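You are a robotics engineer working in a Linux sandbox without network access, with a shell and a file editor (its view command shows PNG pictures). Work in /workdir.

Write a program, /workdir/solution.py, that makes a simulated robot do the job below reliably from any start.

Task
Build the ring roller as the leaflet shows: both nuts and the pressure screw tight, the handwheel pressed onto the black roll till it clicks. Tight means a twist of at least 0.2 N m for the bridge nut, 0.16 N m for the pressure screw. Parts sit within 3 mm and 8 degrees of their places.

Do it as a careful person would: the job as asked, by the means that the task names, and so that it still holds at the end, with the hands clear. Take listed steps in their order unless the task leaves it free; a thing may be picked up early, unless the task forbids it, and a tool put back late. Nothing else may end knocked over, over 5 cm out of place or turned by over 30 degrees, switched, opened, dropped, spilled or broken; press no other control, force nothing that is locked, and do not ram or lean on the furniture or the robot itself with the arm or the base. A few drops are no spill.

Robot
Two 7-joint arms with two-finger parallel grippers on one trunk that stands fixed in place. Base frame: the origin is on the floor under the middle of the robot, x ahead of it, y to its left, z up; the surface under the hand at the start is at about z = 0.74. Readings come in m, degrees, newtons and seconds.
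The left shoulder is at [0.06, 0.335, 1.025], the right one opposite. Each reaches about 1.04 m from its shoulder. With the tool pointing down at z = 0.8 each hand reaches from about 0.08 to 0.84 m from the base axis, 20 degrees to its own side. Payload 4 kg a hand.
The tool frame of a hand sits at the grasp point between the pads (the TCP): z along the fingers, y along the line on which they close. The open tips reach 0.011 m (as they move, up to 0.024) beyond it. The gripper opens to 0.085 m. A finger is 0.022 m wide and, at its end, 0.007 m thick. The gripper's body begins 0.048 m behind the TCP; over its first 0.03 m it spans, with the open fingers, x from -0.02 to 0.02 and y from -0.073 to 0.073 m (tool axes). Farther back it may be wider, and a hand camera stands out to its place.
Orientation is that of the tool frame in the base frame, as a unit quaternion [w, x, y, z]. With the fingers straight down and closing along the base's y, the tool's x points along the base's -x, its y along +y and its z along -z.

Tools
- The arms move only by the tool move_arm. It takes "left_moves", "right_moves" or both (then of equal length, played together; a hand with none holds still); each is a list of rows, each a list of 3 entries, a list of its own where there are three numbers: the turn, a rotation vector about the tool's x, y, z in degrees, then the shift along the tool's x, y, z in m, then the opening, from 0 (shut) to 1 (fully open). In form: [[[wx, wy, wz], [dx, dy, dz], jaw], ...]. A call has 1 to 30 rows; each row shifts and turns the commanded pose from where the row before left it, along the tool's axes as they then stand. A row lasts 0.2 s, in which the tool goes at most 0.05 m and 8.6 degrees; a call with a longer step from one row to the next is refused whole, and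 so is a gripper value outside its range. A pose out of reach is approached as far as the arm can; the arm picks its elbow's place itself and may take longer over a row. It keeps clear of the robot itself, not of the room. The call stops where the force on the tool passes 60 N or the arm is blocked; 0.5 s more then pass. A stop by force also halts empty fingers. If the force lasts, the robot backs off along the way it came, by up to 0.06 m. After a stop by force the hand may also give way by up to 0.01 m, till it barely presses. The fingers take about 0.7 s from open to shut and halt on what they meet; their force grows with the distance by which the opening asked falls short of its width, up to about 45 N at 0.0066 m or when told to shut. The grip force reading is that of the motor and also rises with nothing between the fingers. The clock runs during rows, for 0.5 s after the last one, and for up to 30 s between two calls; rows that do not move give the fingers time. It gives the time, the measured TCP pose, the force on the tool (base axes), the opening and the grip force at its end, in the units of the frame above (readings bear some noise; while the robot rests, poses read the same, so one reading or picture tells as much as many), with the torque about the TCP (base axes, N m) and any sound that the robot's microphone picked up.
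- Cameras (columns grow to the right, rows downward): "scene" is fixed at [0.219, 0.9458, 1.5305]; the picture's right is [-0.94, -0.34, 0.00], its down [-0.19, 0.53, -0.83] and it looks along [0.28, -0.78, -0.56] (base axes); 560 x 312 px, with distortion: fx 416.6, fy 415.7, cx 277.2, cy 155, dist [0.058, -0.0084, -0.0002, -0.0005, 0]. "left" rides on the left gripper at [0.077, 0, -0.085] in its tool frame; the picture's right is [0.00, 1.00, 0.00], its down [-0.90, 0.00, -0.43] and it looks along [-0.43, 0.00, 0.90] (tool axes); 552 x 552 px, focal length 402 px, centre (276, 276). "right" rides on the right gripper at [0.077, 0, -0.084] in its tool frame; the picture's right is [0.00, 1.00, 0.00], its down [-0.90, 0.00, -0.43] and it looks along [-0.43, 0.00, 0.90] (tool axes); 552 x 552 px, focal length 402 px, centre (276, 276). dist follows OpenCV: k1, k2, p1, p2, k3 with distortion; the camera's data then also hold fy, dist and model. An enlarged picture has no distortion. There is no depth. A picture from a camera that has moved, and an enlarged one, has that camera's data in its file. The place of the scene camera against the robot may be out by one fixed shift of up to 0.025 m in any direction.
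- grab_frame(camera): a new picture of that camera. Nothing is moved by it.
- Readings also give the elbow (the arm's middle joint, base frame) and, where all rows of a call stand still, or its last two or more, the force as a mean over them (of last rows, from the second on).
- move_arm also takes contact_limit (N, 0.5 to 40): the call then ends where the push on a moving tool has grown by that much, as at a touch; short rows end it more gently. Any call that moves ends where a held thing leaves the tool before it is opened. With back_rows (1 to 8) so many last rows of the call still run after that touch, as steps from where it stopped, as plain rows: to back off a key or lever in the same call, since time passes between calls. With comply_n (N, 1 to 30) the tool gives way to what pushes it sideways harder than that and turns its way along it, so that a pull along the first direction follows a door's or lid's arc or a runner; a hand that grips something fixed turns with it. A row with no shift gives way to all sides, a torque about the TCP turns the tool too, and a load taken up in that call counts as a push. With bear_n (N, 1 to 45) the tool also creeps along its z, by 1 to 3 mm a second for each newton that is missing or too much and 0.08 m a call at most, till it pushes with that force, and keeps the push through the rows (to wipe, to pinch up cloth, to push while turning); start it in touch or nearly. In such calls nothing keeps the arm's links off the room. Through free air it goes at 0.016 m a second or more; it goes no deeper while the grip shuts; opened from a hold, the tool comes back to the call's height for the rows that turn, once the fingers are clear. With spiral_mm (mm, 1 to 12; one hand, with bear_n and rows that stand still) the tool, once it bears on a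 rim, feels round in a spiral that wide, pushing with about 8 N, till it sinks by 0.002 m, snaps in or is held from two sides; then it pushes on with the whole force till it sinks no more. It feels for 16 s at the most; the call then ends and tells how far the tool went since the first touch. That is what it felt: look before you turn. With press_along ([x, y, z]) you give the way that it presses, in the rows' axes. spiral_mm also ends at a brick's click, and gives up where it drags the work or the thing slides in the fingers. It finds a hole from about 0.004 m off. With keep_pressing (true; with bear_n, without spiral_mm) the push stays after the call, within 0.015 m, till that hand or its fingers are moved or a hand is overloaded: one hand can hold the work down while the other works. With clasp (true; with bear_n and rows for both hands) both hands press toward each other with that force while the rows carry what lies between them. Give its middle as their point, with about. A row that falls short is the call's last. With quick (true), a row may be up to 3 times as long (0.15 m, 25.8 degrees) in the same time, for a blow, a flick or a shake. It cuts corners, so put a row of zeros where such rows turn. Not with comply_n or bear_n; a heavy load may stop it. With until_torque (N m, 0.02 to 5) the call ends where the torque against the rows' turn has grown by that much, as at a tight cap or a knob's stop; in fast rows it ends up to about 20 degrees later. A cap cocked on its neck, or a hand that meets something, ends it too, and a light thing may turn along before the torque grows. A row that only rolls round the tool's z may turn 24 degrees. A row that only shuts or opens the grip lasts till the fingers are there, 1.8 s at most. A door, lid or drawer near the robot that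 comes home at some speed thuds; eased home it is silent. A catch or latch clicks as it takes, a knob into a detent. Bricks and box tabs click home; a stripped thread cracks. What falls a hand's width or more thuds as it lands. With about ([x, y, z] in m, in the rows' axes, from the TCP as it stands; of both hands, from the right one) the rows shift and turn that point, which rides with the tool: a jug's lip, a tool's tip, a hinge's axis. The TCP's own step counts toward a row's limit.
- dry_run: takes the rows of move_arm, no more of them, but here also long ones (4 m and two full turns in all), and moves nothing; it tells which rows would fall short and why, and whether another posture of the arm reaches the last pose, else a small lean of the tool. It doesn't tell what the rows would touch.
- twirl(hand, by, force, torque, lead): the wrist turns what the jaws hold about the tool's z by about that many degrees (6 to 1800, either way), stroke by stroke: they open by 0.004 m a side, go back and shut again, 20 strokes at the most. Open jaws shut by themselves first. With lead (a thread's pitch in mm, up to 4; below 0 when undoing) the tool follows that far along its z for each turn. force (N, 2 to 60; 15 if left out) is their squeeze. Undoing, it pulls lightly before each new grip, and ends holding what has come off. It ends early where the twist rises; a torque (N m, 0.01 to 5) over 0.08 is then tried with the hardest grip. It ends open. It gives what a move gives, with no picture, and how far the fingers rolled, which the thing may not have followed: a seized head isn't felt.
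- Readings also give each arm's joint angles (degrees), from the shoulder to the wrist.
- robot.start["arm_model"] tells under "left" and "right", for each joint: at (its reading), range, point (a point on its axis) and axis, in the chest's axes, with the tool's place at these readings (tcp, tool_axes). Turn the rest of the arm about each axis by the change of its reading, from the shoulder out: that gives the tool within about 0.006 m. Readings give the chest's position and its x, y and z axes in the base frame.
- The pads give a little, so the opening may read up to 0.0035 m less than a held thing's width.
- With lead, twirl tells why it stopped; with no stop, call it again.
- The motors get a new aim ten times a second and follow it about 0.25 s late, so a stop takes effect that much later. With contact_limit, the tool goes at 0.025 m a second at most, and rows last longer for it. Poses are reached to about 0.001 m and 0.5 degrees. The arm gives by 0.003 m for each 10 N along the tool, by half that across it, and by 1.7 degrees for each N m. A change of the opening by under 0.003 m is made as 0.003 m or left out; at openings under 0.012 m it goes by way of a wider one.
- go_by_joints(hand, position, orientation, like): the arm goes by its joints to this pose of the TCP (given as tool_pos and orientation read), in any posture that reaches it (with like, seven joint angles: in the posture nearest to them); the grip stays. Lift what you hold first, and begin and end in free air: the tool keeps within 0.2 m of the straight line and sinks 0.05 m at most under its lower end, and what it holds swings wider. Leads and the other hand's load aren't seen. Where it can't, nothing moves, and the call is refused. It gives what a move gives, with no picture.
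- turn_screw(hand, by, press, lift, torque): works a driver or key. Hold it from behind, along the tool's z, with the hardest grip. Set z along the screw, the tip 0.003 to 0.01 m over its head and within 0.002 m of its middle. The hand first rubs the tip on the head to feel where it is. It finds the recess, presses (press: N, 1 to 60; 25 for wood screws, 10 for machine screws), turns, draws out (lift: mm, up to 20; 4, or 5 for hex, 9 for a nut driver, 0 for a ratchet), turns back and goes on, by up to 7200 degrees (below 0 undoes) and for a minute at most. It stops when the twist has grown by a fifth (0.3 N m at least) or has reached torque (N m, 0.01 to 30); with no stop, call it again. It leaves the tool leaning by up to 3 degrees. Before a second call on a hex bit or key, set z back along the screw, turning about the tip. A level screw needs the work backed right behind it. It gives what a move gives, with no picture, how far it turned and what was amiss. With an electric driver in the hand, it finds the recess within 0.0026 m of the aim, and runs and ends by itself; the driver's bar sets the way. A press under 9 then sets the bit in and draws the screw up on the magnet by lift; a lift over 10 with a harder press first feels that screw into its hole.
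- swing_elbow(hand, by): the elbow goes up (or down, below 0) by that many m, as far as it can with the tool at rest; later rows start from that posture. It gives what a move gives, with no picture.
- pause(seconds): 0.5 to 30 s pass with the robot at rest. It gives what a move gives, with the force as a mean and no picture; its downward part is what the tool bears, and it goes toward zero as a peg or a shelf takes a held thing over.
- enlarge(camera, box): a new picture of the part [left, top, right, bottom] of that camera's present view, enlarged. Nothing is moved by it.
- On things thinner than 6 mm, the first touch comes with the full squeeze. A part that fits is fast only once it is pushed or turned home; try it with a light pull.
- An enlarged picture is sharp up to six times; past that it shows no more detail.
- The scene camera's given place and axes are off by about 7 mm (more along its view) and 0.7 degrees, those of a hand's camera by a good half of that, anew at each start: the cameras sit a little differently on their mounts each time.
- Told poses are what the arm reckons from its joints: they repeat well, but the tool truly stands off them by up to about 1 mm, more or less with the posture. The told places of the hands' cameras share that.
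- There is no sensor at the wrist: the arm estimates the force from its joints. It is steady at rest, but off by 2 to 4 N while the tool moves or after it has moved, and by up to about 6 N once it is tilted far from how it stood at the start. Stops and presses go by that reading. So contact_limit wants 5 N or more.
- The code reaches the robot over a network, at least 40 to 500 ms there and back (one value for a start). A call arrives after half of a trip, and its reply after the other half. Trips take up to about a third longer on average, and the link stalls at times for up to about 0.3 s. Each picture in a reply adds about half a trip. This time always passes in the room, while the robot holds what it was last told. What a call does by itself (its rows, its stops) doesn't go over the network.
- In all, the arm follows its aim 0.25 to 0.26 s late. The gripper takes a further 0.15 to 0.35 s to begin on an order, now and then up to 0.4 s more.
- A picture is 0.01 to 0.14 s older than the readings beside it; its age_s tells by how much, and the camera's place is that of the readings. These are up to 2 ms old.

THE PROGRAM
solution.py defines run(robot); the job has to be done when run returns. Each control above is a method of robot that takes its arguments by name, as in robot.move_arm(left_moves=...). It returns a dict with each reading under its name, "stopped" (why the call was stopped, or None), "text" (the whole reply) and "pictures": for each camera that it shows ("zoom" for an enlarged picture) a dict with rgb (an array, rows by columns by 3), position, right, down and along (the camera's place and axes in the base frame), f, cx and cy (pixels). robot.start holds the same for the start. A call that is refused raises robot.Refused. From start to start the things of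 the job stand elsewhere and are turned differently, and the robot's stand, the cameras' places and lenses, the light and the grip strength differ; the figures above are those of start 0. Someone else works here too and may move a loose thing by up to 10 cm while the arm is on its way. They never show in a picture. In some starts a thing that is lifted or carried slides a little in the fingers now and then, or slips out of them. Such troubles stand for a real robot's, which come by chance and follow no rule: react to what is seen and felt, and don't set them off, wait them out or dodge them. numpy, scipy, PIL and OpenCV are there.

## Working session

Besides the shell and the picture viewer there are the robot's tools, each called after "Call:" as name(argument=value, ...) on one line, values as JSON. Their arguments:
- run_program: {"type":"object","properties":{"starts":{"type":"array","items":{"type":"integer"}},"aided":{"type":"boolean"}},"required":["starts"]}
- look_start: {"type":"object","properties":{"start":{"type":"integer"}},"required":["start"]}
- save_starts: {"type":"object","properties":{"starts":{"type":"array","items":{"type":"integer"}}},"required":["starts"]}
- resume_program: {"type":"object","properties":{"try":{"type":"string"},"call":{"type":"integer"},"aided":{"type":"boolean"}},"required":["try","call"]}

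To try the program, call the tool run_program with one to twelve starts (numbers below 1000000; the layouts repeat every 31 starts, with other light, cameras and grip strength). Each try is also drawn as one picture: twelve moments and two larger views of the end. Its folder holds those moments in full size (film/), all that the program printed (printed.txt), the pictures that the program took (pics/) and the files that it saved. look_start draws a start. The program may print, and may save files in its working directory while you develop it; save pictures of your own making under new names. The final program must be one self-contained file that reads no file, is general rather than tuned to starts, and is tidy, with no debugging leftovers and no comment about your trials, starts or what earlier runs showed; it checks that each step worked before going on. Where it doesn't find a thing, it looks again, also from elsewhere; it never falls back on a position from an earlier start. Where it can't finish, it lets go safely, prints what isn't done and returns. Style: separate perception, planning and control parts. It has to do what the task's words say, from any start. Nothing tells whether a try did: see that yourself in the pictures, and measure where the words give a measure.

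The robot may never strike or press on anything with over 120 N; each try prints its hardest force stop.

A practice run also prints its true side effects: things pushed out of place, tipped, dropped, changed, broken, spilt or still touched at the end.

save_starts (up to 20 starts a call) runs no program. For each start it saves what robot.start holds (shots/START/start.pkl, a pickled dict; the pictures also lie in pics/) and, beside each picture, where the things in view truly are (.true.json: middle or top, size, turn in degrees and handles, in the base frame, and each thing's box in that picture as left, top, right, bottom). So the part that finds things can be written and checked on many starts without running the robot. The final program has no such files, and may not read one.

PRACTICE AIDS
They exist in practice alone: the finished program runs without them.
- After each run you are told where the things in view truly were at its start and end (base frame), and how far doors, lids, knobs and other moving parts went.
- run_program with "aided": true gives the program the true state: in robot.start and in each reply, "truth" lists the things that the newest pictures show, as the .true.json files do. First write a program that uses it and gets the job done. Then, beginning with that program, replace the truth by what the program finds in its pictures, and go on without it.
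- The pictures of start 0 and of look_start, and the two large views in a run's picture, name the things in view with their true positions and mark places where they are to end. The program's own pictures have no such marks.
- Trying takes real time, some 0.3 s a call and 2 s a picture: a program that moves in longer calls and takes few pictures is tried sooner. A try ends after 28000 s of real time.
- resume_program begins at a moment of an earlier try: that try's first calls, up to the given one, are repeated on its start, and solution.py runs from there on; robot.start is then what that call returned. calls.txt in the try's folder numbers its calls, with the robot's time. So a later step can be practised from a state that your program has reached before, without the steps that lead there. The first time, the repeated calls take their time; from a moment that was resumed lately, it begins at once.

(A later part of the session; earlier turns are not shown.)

View /workdir/dev/m1.png

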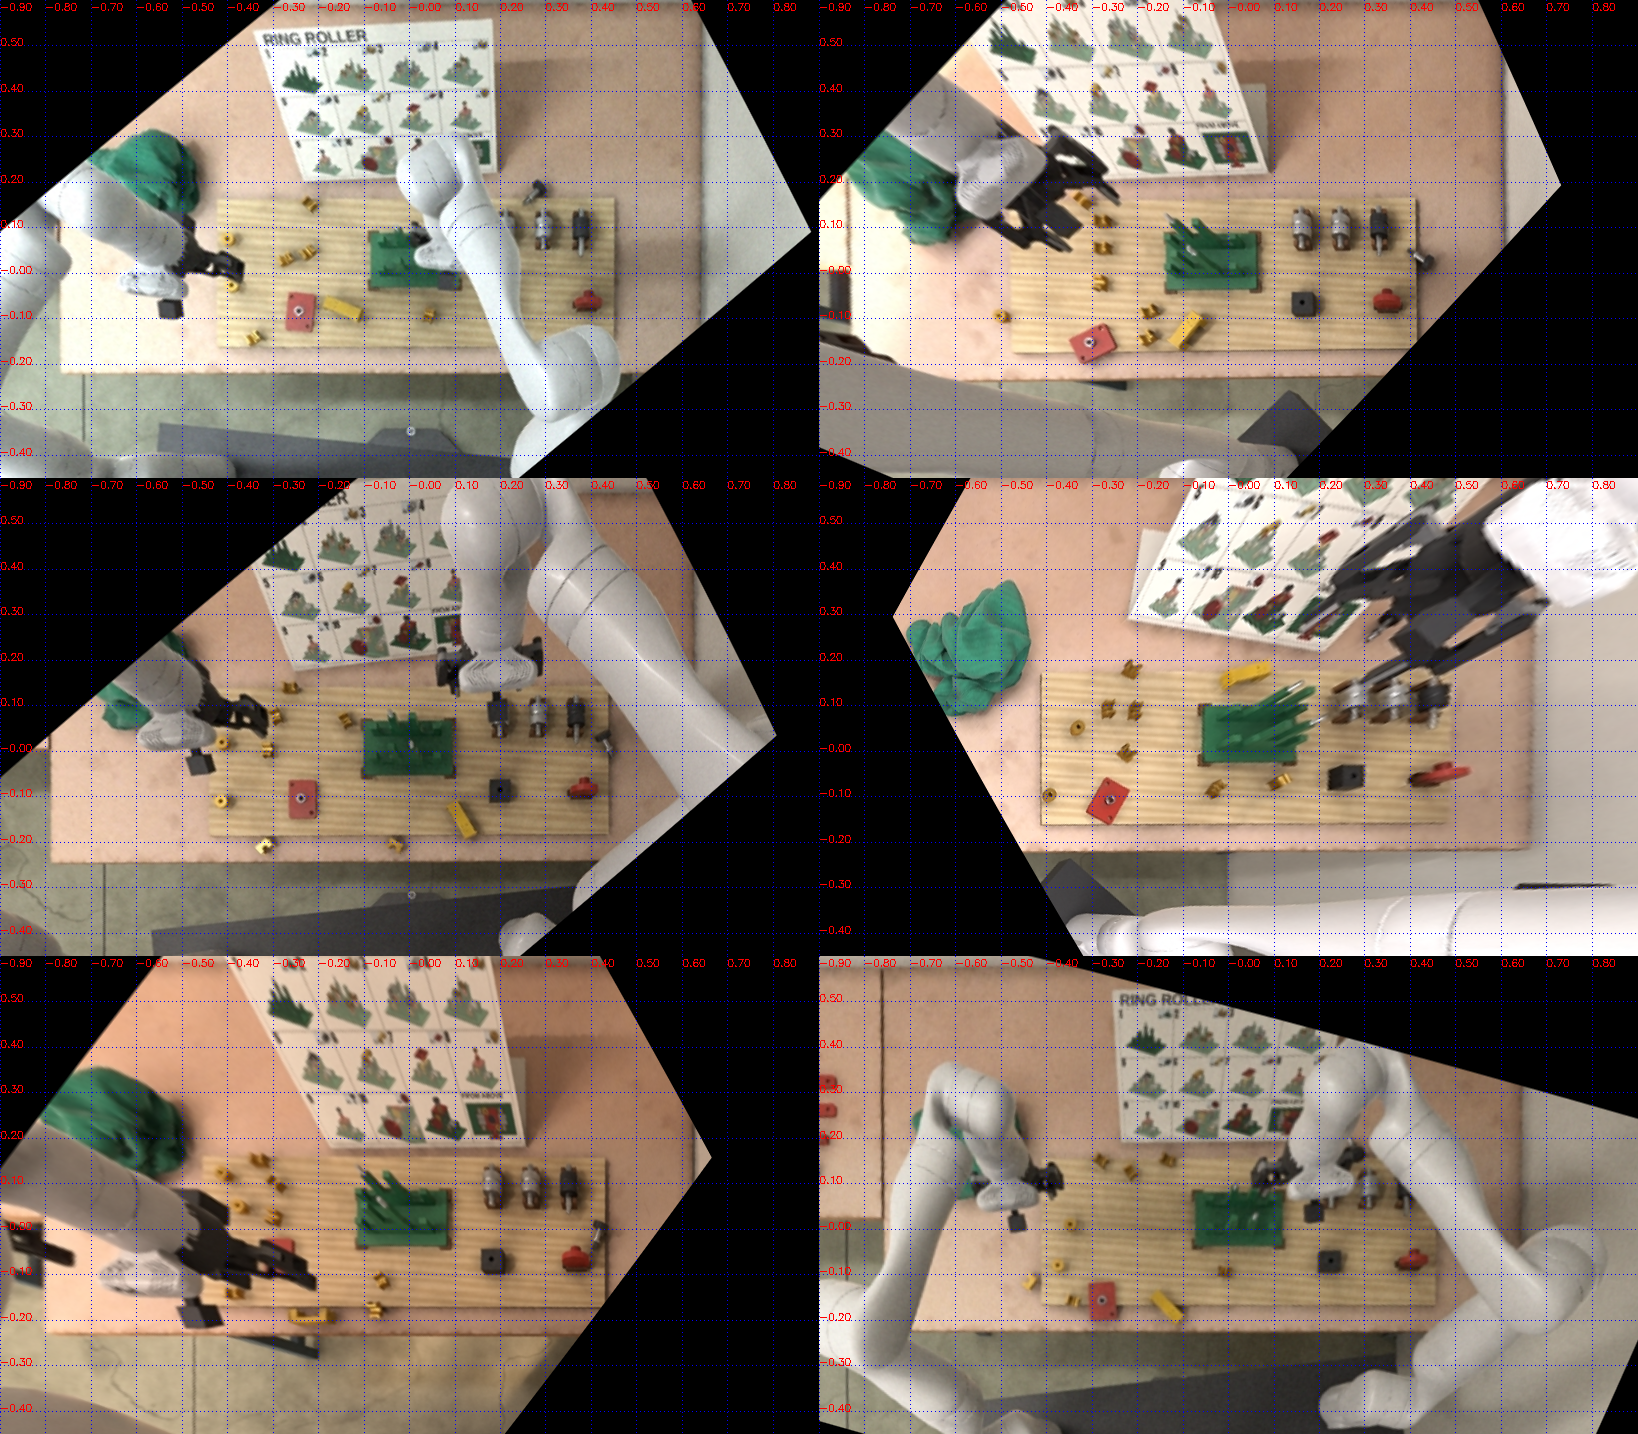

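```bash
cd /workdir; ls; ls dev dev/src; cat dev/src/00_head.py
```

```text
dev
pics
runs
shots
solution.py
start0
dev:
base0.py
cal0_left.pkl
cal0_right.pkl
fitshape.py
lay.py
lay2.py
lib0.py
m.png
m1.png
m2.png
mont.py
shapes0.py
src
t1.py
t2.py
t3.py
t4.py
t5.py
t6.py

dev/src:
00_head.py
20_see.py
"""Builds the ring roller: bearing blocks, rolls, yoke, bridge, nuts, screw and handwheel.

The file has five parts: geometry, models, perception, planning and control (with the job's
sequence at its end). Lengths are in metres and poses are 4 x 4 matrices in the base frame;
only the drawings of the parts are given in millimetres.
"""
import functools
import itertools

import cv2
import numpy as np
from scipy.optimize import least_squares
from scipy.spatial import ConvexHull
from scipy.spatial.transform import Rotation

# ======================================================================================
# Geometry
# ======================================================================================

MM = 0.001
X, Y, Z = np.eye(3)


def unit(v):
    v = np.asarray(v, float)
    return v / np.maximum(np.linalg.norm(v, axis=-1, keepdims=True), 1e-12)


def pose_of(rotation=np.eye(3), position=(0, 0, 0)):
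    pose = np.eye(4)
    pose[:3, :3], pose[:3, 3] = rotation, position
    return pose


def shift(x=0.0, y=0.0, z=0.0):
    return pose_of(position=(x, y, z))


def rotation_of(vector):
    return cv2.Rodrigues(np.array(vector, float))[0]


def vector_of(rotation):
    return Rotation.from_matrix(rotation[:3, :3]).as_rotvec()


def turn(axis, degrees):
    return pose_of(rotation_of(unit(axis) * np.radians(degrees)))


def small_motion(six):
    """The pose for a rotation vector followed by a shift."""
    return pose_of(rotation_of(six[:3]), six[3:6])


def inverse(pose):
    return pose_of(pose[:3, :3].T, -pose[:3, :3].T @ pose[:3, 3])


def apply(pose, points):
    return np.asarray(points) @ pose[:3, :3].T + pose[:3, 3]


def moved(pose, by):
    """The pose shifted by a vector in base axes."""
    return pose_of(pose[:3, :3], pose[:3, 3] + by)


def distance(a, b):
    return float(np.linalg.norm(a[:3, 3] - b[:3, 3]))


def angle_between(u, v):
    return float(np.degrees(np.arccos(np.clip(unit(u) @ unit(v), -1, 1))))


def angle_apart(a, b):
    return float(np.degrees(np.arccos(np.clip((np.sum(a[:3, :3] * b[:3, :3]) - 1) / 2, -1, 1))))


def swing(u, v):
    """The least rotation that takes direction u to direction v."""
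    axis = np.cross(unit(u), unit(v))
    if np.linalg.norm(axis) < 1e-9:
        axis = np.cross(u, X if abs(unit(u)[0]) < 0.9 else Y)
    return turn(axis, angle_between(u, v))


def blend(a, b, share):
    rotation = a[:3, :3] @ rotation_of(share * vector_of(inverse(a) @ b))
    return pose_of(rotation, a[:3, 3] + share * (b[:3, 3] - a[:3, 3]))


class Solid:
    """A union of convex pieces, each given by its corners."""

    def __init__(self, pieces):
        self.pieces = [np.asarray(piece, float) for piece in pieces]
        self.faces = [self._faces(piece) for piece in self.pieces]
        self.planes = np.vstack(self.faces)
        self.first = np.cumsum([0] + [len(faces) for faces in self.faces[:-1]])
        corners = np.vstack(self.pieces)
        self.corners = corners[ConvexHull(corners).vertices]
        self.middle = (corners.min(0) + corners.max(0)) / 2
        self.radius = float(np.linalg.norm(corners - self.middle, axis=1).max())

    @staticmethod
    def _faces(piece):
        planes = ConvexHull(piece).equations
        _, keep = np.unique(np.round(planes, 5) + 0.0, axis=0, return_index=True)
        return planes[keep]

    def gap(self, points):
        """A lower bound of each point's distance from the solid; negative inside."""
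        heights = self.planes[:, :3] @ points.T + self.planes[:, 3:]
        return np.maximum.reduceat(heights, self.first).min(0)

    def hides(self, points, eye, slack=0.12 * MM):
        """Which of the points the solid hides from the eye."""
        start = self.planes[:, :3] @ points.T + (self.planes[:, 3:] + slack)
        end = (self.planes[:, :3] @ eye + self.planes[:, 3] + slack)[:, None]
        crossing = start / np.where(np.abs(start - end) < 1e-12, 1e-12, start - end)
        enter = np.where(start > 0, np.where(end > 0, 2.0, crossing), 0.0)
        leave = np.where((start <= 0) & (end > 0), crossing, 1.0)
        return (np.maximum.reduceat(enter, self.first)
                < np.minimum.reduceat(leave, self.first)).any(0)


def box(x, y, z):
    return np.array(list(itertools.product(x, y, z)), float)


def prism(outline_xz, y):
    return np.array([(x, side, z) for x, z in outline_xz for side in y], float)


def circle(radius, z, count, at=(0, 0)):
    angles = (np.arange(count) + 0.5) * 2 * np.pi / count
    return np.c_[at[0] + radius * np.cos(angles), at[1] + radius * np.sin(angles),
                 np.full(count, float(z))]


def mirrored(pieces, *axes):
    """The pieces together with their mirror images across each of the given axes."""
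    for axis in axes:
        pieces = pieces + [piece * (1 - 2 * np.eye(3)[axis]) for piece in pieces]
    return pieces


class Shape(Solid):
    """A solid with the edges that a camera sees on it, drawn in millimetres.

    flats are convex pieces, drums are turned pieces ((x, y), [(radius, z), ...]) along z,
    and rims are further circles ((x, y), radius, z), such as the mouths of holes.
    """

    def __init__(self, flats=(), drums=(), rims=(), spacing=1.5):
        turned = [np.vstack([circle(r, z, 20, at) for r, z in profile]) for at, profile in drums]
        super().__init__([piece * MM for piece in list(flats) + turned])
        self.spacing = spacing * MM
        rims = list(rims) + [(at, r, z) for at, profile in drums for r, z in profile]
        edges = [self._creases(k) for k in range(len(flats))]
        for at, radius, z in rims:
            points = circle(radius, z, max(12, int(2 * np.pi * radius / spacing)), at)
            edges.append(np.c_[points * MM, unit(np.cross(Z, points - (*at, z)))])
        edges = np.vstack(edges)
        _, keep = np.unique(np.round(edges[:, :3] / (0.1 * MM)) + 0.0, axis=0, return_index=True)
        self.edges = edges[keep]
        self.flanks = np.array([
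            (*at, r0 + share * (r1 - r0), z0 + share * (z1 - z0))
            for at, profile in drums for (r0, z0), (r1, z1) in zip(profile, profile[1:])
            if abs(r1 - r0) < 0.01 for share in self._shares((z1 - z0) * MM)]).reshape(-1, 4) * MM

    def _shares(self, length):
        count = int(round(abs(length) / self.spacing))
        return (np.arange(count) + 0.5) / max(count, 1)

    def _creases(self, index):
        """Points and directions along those edges of a piece that are edges of the whole."""
        piece, faces = self.pieces[index], self.faces[index]
        touches = np.abs(faces[:, :3] @ piece.T + faces[:, 3:]) < 1e-7
        found = [np.zeros((0, 6))]
        ring = circle(0.1 * MM, 0, 24)
        for i, j in itertools.combinations(range(len(faces)), 2):
            ends = piece[touches[i] & touches[j]]
            if len(ends) < 2 or faces[i, :3] @ faces[j, :3] > 0.92:
                continue
            along = unit(ends[-1] - ends[0])
            points = ends[0] + np.outer(self._shares(np.linalg.norm(ends[-1] - ends[0])),
                                        ends[-1] - ends[0])
            around = ring[:, :1] * faces[i, :3] + ring[:, 1:2] * np.cross(along, faces[i, :3])
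            inside = self.gap((points[:, None] + around).reshape(-1, 3)) < 1e-7
            filled = inside.reshape(len(points), len(ring)).sum(1)
            points = points[(np.abs(filled - 12) > 1) & (filled < 23)]
            found.append(np.c_[points, np.tile(along, (len(points), 1))])
        return np.vstack(found)

    def outline(self, eye):
        """Points and directions of the edges and round flanks that are seen from the eye."""
        edges = [self.edges]
        if len(self.flanks):
            towards = eye[:2] - self.flanks[:, :2]
            ratio = self.flanks[:, 2] / np.maximum(np.linalg.norm(towards, axis=1), 1e-9)
            flanks, towards = self.flanks[ratio < 0.9], towards[ratio < 0.9]
            for side in (-1, 1):
                angle = np.arctan2(towards[:, 1], towards[:, 0]) + side * np.arccos(ratio[ratio < 0.9])
                edges.append(np.c_[flanks[:, 0] + flanks[:, 2] * np.cos(angle),
                                   flanks[:, 1] + flanks[:, 2] * np.sin(angle),
                                   flanks[:, 3], np.tile(Z, (len(flanks), 1))])
        edges = np.vstack(edges)
        edges = edges[~self.hides(edges[:, :3], eye)]
        return edges[:, :3], edges[:, 3:]
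```

```bash
cd /workdir; cat dev/src/20_see.py; cat dev/shapes0.py; cat dev/lib0.py
```

```text
# ======================================================================================
# Perception
# ======================================================================================


class View:
    """A picture with its camera's pose (x right, y down, z along the view)."""

    def __init__(self, picture):
        self.rgb = np.ascontiguousarray(picture["rgb"])
        self.f, self.centre = picture["f"], np.array([picture["cx"], picture["cy"]]) - 0.5
        axes = np.array([picture["right"], picture["down"], picture["along"]], float).T
        self.told = pose_of(Rotation.from_matrix(axes).as_matrix(), picture["position"])
        self.camera = self.told
        self.size = np.array(self.rgb.shape[1::-1])
        self.blockers = []
        self._slopes = {}

    @property
    def eye(self):
        return self.camera[:3, 3]

    def pixels(self, local):
        return self.f * local[..., :2] / np.maximum(local[..., 2:], 1e-3) + self.centre

    def project(self, points):
        return self.pixels(apply(inverse(self.camera), points))

    def shows(self, pixels, margin=3):
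        return ((pixels > margin) & (pixels < self.size - 1 - margin)).all(-1)

    def ray(self, pixels):
        flat = (np.asarray(pixels, float) - self.centre) / self.f
        return np.concatenate([flat, np.ones_like(flat[..., :1])], -1) @ self.camera[:3, :3].T

    def at_height(self, pixels, z):
        ray = self.ray(pixels)
        return self.eye + ray * (z - self.eye[2]) / np.minimum(ray[..., 2:], -1e-3)

    def scale(self, point):
        """Pixels to the metre at a point."""
        return self.f / max(apply(inverse(self.camera), point)[2], 0.02)

    def slopes(self, blur):
        """The picture's colour gradients in x and y, in units of a just clear edge."""
        if blur not in self._slopes:
            tones = np.log(cv2.GaussianBlur(self.rgb.astype(np.float32), (0, 0), blur) + 12)
            tones += 1.0 * (tones - tones.mean(2, keepdims=True))
            slopes = [cv2.Sobel(tones, cv2.CV_32F, dx, 1 - dx, scale=blur / 8) for dx in (1, 0)]
            grain = float(np.median(np.linalg.norm(slopes[0][::3, ::3], axis=2)))
            self._slopes[blur] = [slope / (0.02 + 2 * grain) for slope in slopes]
        return self._slopes[blur]

    def silhouette(self, solid, pose, step=1):
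        mask = np.zeros((self.size[1] // step, self.size[0] // step), np.uint8)
        for piece in solid.pieces:
            local = apply(inverse(self.camera) @ pose, piece)
            if local[:, 2].max() > 0.01:
                corners = np.clip((self.pixels(local) + 0.5) / step - 0.5, -3e4, 3e4)
                cv2.fillConvexPoly(mask, cv2.convexHull((corners * 8).astype(np.int32)), 1, shift=3)
        return mask > 0

    def edges(self, shape, pose, others=()):
        """The shape's edge points that this view shows, their pixels and their normals."""
        points, along = shape.outline(apply(inverse(pose), self.eye))
        world = apply(pose, points)
        pixels = self.project(world)
        run = self.project(apply(pose, points + 1e-4 * along)) - pixels
        keep = self.shows(pixels) & (np.linalg.norm(run, axis=1) > 2e-5 * self.scale(pose[:3, 3]))
        for solid, place in list(self.blockers) + list(others):
            back = inverse(place)
            seen, eye = apply(back, world[keep]), apply(back, self.eye)
            if len(seen) and near_sight(solid, seen, eye):
                keep[keep] = ~solid.hides(seen, eye)
        return points[keep], pixels[keep], unit(run[keep]) @ np.array([[0, 1.0], [-1, 0]])

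    def match(self, pixels, normals, reach):
        """For each edge point, the offset along its normal to the likeliest edge in the
        picture, and how clear that edge is (0 to 1)."""
        if not len(pixels):
            return np.zeros(0), np.zeros(0)
        blur = 1.0 if reach < 7 else 2.0 if reach < 20 else 4.0
        step = 0.6 * blur
        offsets = step * np.arange(-int(reach / step) - 1, int(reach / step) + 2)
        spots = (pixels[:, None] + offsets[None, :, None] * normals[:, None]).astype(np.float32)
        gx, gy = (cv2.remap(s, spots, None, cv2.INTER_LINEAR) for s in self.slopes(blur))
        nx, ny = normals[:, 0, None, None], normals[:, 1, None, None]
        across = np.linalg.norm(gx * nx + gy * ny, axis=2)
        aslant = np.linalg.norm(gy * nx - gx * ny, axis=2)
        before, middle, after = across[:, :-2], across[:, 1:-1], across[:, 2:]
        power = np.maximum(middle - 1.5 * aslant[:, 1:-1], 0) ** 2
        clear = power / (power + 1) * ((middle >= before) & (middle > after))
        fine = offsets[1:-1] + step * np.clip(
            0.5 * (before - after) / np.minimum(before - 2 * middle + after, -1e-6), -0.5, 0.5)
        best = np.argmax(clear * (1 + 0.1 * np.log1p(power)) * np.exp(-(fine / reach) ** 2), 1)
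        rows = np.arange(len(pixels))
        return fine[rows, best], clear[rows, best]


def near_sight(solid, points, eye):
    """Whether the solid's bounding ball comes near the sight lines to the points."""
    lines = points - eye
    share = np.clip(lines @ (solid.middle - eye) / np.sum(lines ** 2, 1), 0, 1)
    return np.linalg.norm(eye + share[:, None] * lines - solid.middle, axis=1).min() < solid.radius


def fit_pose(shape, pose, views, reaches, others=(), give=(20, 0.02), prior=None):
    """Moves the shape till its edges lie on those in the views.

    reaches are the search widths of the rounds. give is how far, in degrees and metres (one
    figure each, or one for each base axis), the pose is expected to be from the prior.
    Gives the pose and the share of its edges that were found.
    """
    prior = pose if prior is None else prior
    stiffness = 1 / np.r_[np.radians(give[0]) * np.ones(3), give[1] * np.ones(3)] ** 2
    for reach in reaches:
        pivot = apply(pose, shape.middle)
        rows, misses, weights, widths = [], [], [], []
        for view in views:
            points, pixels, normals = view.edges(shape, pose, others)
            scale = view.scale(pivot)
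            width = max(reach * scale, 1.8)
            offsets, clear = view.match(pixels, normals, width)
            world = apply(pose, points)
            local = apply(inverse(view.camera), world)
            slope = np.c_[normals, -np.sum(normals * local[:, :2], 1) / local[:, 2]]
            slope = (slope * view.f / local[:, 2:]) @ view.camera[:3, :3].T / scale
            rows.append(np.c_[np.cross(world - pivot, slope), slope])
            misses.append(offsets / scale)
            weights.append(clear)
            widths.append(np.full(len(clear), width / scale))
        rows, misses, weights, widths = (np.concatenate(a) for a in (rows, misses, weights, widths))
        off = np.r_[vector_of(pose @ inverse(prior)), pivot - apply(prior, shape.middle)]
        step = np.zeros(6)
        for spread in (0.7, 0.45, 0.3):
            trust = weights / (1 + ((misses - rows @ step) / (spread * widths)) ** 2) ** 2
            trust = trust / (1.5 * widths) ** 2
            step = np.linalg.solve((rows.T * trust) @ rows + np.diag(stiffness),
                                   (rows.T * trust) @ misses - stiffness * off)
        pose = shift(*(pivot + step[3:])) @ pose_of(rotation_of(step[:3]), (0, 0, 0)) \
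            @ shift(*-pivot) @ pose
    return pose, edge_score(shape, pose, views, others)


def edge_score(shape, pose, views, others=(), reach=0.5 * MM):
    """The share of the shape's edges that lie on edges in the views."""
    scores = []
    for view in views:
        _, pixels, normals = view.edges(shape, pose, others)
        width = max(reach * view.scale(apply(pose, shape.middle)), 1.5)
        offsets, clear = view.match(pixels, normals, width)
        scores.append(clear * np.exp(-(offsets / width) ** 2))
    scores = np.concatenate(scores)
    return float(scores.sum() / max(len(scores), 25))

def frame(P):
    g=P.get; t=(g('y')-g('t')/2,g('y')+g('t')/2)
    s0,s1=g('sx')-g('sw')/2,g('sx')+g('sw')/2; m=g('mw')/2
    half=[box((0,g('ex')),t,(g('bz'),g('sz'))),
      prism([(s1,g('sz')),(g('ex'),g('sz')),(g('ex'),g('oz')),(s1+g('oc'),g('oz')),(s1,g('oz')-g('och'))],t),
      prism([(0,g('sz')),(s0,g('sz')),(s0,g('kz')),(g('px'),g('kz2')),(m,g('kz2')),(0,g('mz'))],t) if False else
      prism([(m,g('sz')),(s0,g('sz')),(s0,g('kz')),(g('px'),g('kz2')),(m,g('kz2'))],t),
      box((0,m),t,(g('sz'),g('mz'))),
      prism([(m,g('kz2')),(g('px'),g('kz2')),(g('px'),g('pz')),(m+g('pc'),g('pz')),(m,g('pz')-g('pch'))],t)]
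    st=[(g('sr'),g('pz')),(g('sr'),g('top')-g('tc')),(g('sr')-g('tc'),g('top'))]
    return Shape([box((-95,95),(-58,58),(0,g('bz')))]+mirrored(half,0,1),[((g('stx'),-g('y')),st),((-g('stx'),g('y')),st)],spacing=2.5)
frame_P=dict(y=30,t=12,sx=44,sw=25,mw=25,ex=72,bz=8,sz=24,oz=50,oc=2.5,och=5,kz=44,kz2=50,px=28,mz=48,pz=102,pc=2,pch=4,sr=3.9,top=126,tc=1,stx=20)
def block(P):
    g=P.get; w=(-g('w')/2,g('w')/2); r=g('r'); cz=g('cz'); b=g('b')/2; h=g('h')
    arc=[(r*np.sin(a),cz-r*np.cos(a)) for a in np.radians([0,18,36,54,72,90])]
    half=[prism([(x0,0),(x1,0),(x1,z1),(x0,z0)],w) for (x0,z0),(x1,z1) in zip(arc,arc[1:])]
    half.append(prism([(r,0),(b,0),(b,h),(r+g('c'),h),(r,h-g('ch'))],w))
    return Shape(mirrored(half,0)+mirrored([box((b,g('l')/2),(g('gw')/2,w[1]),(0,h))],0,1),spacing=1.2)
block_P=dict(w=19,r=6.4,cz=16,b=24,h=20,c=2,ch=3,l=30,gw=13.6)
def nut(P):
    g=P.get
    return Shape([],[((0,0),[(g('r0'),0),(g('r0'),g('z1'))]),((0,0),[(g('r1'),g('z1')),(g('r1'),g('h')-g('c')),(g('r2'),g('h'))])],[((0,0),g('rh'),g('h')),((0,0),g('rh2'),g('h')-.6)],spacing=1.2)
nut_P=dict(r0=7.5,z1=10,r1=13.3,h=22,c=.6,r2=12.8,rh=4.7,rh2=4)
def plate(P):
    g=P.get; r=g('r'); a=np.radians([0,22.5,45,67.5,90])
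    q=np.c_[g('w')/2-r+r*np.cos(a),g('l')/2-r+r*np.sin(a)]
    slab=np.array([(sx*x,sy*y,z) for x,y in q for sx in(-1,1) for sy in(-1,1) for z in(0,g('t'))])
    return Shape([slab],[((0,0),[(g('rb'),g('t')),(g('rb'),g('h')-.5)])],[((s*g('hx'),-s*g('hy')),g('rh'),g('t')) for s in(-1,1)]+[((0,0),g('ri'),g('h')),((0,0),g('ri2'),g('h')-1)],spacing=2)
plate_P=dict(w=58,l=82,r=4,t=9,rb=9,h=16,hx=20,hy=30,rh=4.5,ri=6.3,ri2=5.2)
def yoke(P):
    g=P.get; w=g('w')/2; l=g('l')/2; h=g('h')
    return Shape([box((-w,w),(-l,l),(g('zb'),h))]+mirrored([box((-w,w),(g('yl'),l),(g('zf'),g('zb')))],1)+mirrored([box((w,g('fw')/2),(g('fy'),l),(g('fz'),h)),box((g('fx'),w),(g('yl'),l),(0,g('zf')))],0,1),spacing=2)
yoke_P=dict(w=24,l=79,h=28,zb=20,yl=24,zf=3,fw=30,fy=36.8,fz=4,fx=7)
def roll(P,drive):
    g=P.get; R=g('R'); b=g('b'); c=g('c'); gr=g('g'); r=g('r')
    d=[[(R-c,-b),(R,-b+c),(R,-gr)],[(R,gr),(R,b-c),(R-c,b)],[(g('rg'),-gr),(g('rg'),gr)],[(r,-g('e')),(r,-b)]]
    if drive: d+=[[(r,b),(r,g('s'))],[(g('r2'),g('s')),(g('r2'),g('e2')-g('c2')),(g('r2')-g('c3'),g('e2'))]]
    else: d+=[[(r,b),(r,g('e'))]]
    return Shape([],[((0,0),p) for p in d],spacing=2)
idler=lambda P: roll(P,False); drive=lambda P: roll(P,True)
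idler_P=dict(R=19,b=20,c=1.2,g=4,r=6,rg=17,e=42)
drive_P=dict(R=19,b=20,c=1.2,g=4,r=6,rg=17,e=42,s=44,r2=5,e2=60,c2=2,c3=2)
def screw(P):
    g=P.get
    return Shape([],[((0,0),p) for p in [[(g('rt')-1,0),(g('rt'),1),(g('rt'),g('z1'))],[(g('rc'),g('z1')),(g('rc'),g('z2'))],[(g('rs'),g('z2')),(g('rs'),g('z3'))],[(g('rk'),g('z3')),(g('rk'),g('h'))]]],spacing=1.5)
screw_P=dict(rt=4.6,z1=19,rc=8,z2=22,rs=5,z3=45,rk=16.8,h=57)
def wheel(P):
    g=P.get
    return Shape([],[((0,0),[(g('R'),0),(g('R'),g('t'))]),((0,0),[(g('r'),g('t')),(g('r'),g('h'))])],[((0,0),g('rb'),g('h'))],spacing=2)
wheel_P=dict(R=28.8,t=12,r=11,h=30,rb=5.6)
def stand(P):
    g=P.get; w=g('w')/2
    return Shape([box((-w,w),(-w,w),(0,g('h')))],[],[((0,0),g('r'),g('h'))],spacing=2)
stand_P=dict(w=44,h=26,r=5.6)
import pickle,sys,time
for f in ['src/00_head.py','src/20_see.py','shapes0.py']: exec(open('/workdir/dev/'+f).read())
from PIL import Image
np.set_printoptions(precision=4,suppress=True,linewidth=200)
def load(n):
    p,rd,tr=pickle.load(open(n,'rb')); v=View(p); v.name=n; v.rd=rd; v.truth=tr; return v
def overlay(v,items,up=1):
    im=cv2.resize(v.rgb,None,fx=up,fy=up,interpolation=cv2.INTER_CUBIC)
    for sh,po in items:
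        _,px,n=v.edges(sh,po)
        for p in px: cv2.circle(im,tuple(np.round(((p+.5)*up-.5)*8).astype(int)),8,(0,255,255),-1,cv2.LINE_AA,3)
    return im
def sheet(ims,cols,out='/workdir/dev/m1.png',rot=True):
    H=max(i.shape[0] for i in ims);W=max(i.shape[1] for i in ims)
    o=np.zeros((H*((len(ims)+cols-1)//cols),W*cols,3),np.uint8)
    for k,i in enumerate(ims): o[k//cols*H:k//cols*H+i.shape[0],k%cols*W:k%cols*W+i.shape[1]]=i[::-1,::-1] if rot else i
    Image.fromarray(o).save(out)
import json
def true_frame(s):
    th={}
    for c in ['scene','left','right']:
        for t in json.load(open(f'/workdir/shots/{s%31}/pics/000_{c}.true.json'))['things']: th[(t['name'],tuple(t['centre']))]=t
    st=[t for t in th.values() if t['name'] in('screw stand','handwheel','roller frame')]
    off={'screw stand':(0.194,-0.097),'handwheel':(0.370,-0.089),'roller frame':(0,0)}
    t=sorted(st,key=lambda t:t['name']!='roller frame')[0]
    return shift(*t['centre'][:2],.75)@turn(Z,t['yaw'])@shift(*-np.array(off[t['name']]))
def rectify(pic,F,x=(-.9,.9),y=(-.45,.6),z=-.01,res=.0022,grid=.1):
    v=View(pic) if isinstance(pic,dict) else pic
    xs=np.arange(x[0],x[1],res); ys=np.arange(y[1],y[0],-res)
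    g=np.stack(list(np.meshgrid(xs,ys))+[np.full((len(ys),len(xs)),z)],-1)
    lo=apply(inverse(v.camera)@F,g); n=lo[...,:2]/np.maximum(lo[...,2:],.01)
    if isinstance(pic,dict) and 'dist' in pic:
        r2=np.minimum((n**2).sum(-1,keepdims=True),2); n=n*(1+pic['dist'][0]*r2+pic['dist'][1]*r2*r2)
    im=cv2.remap(v.rgb,(n*v.f+v.centre).astype(np.float32),None,cv2.INTER_LINEAR)
    for a in np.arange(np.ceil(x[0]/grid)*grid,x[1],grid):
        c=int(round((a-x[0])/res)); im[::4,min(c,len(xs)-1)]=(0,0,255); cv2.putText(im,f'{a:.2f}',(c,10),0,.33,(255,0,0))
    for a in np.arange(np.ceil(y[0]/grid)*grid,y[1],grid):
        r=int(round((y[1]-a)/res)); im[min(r,len(ys)-1),::4]=(0,0,255); cv2.putText(im,f'{a:.2f}',(0,r),0,.33,(255,0,0))
    return im
```

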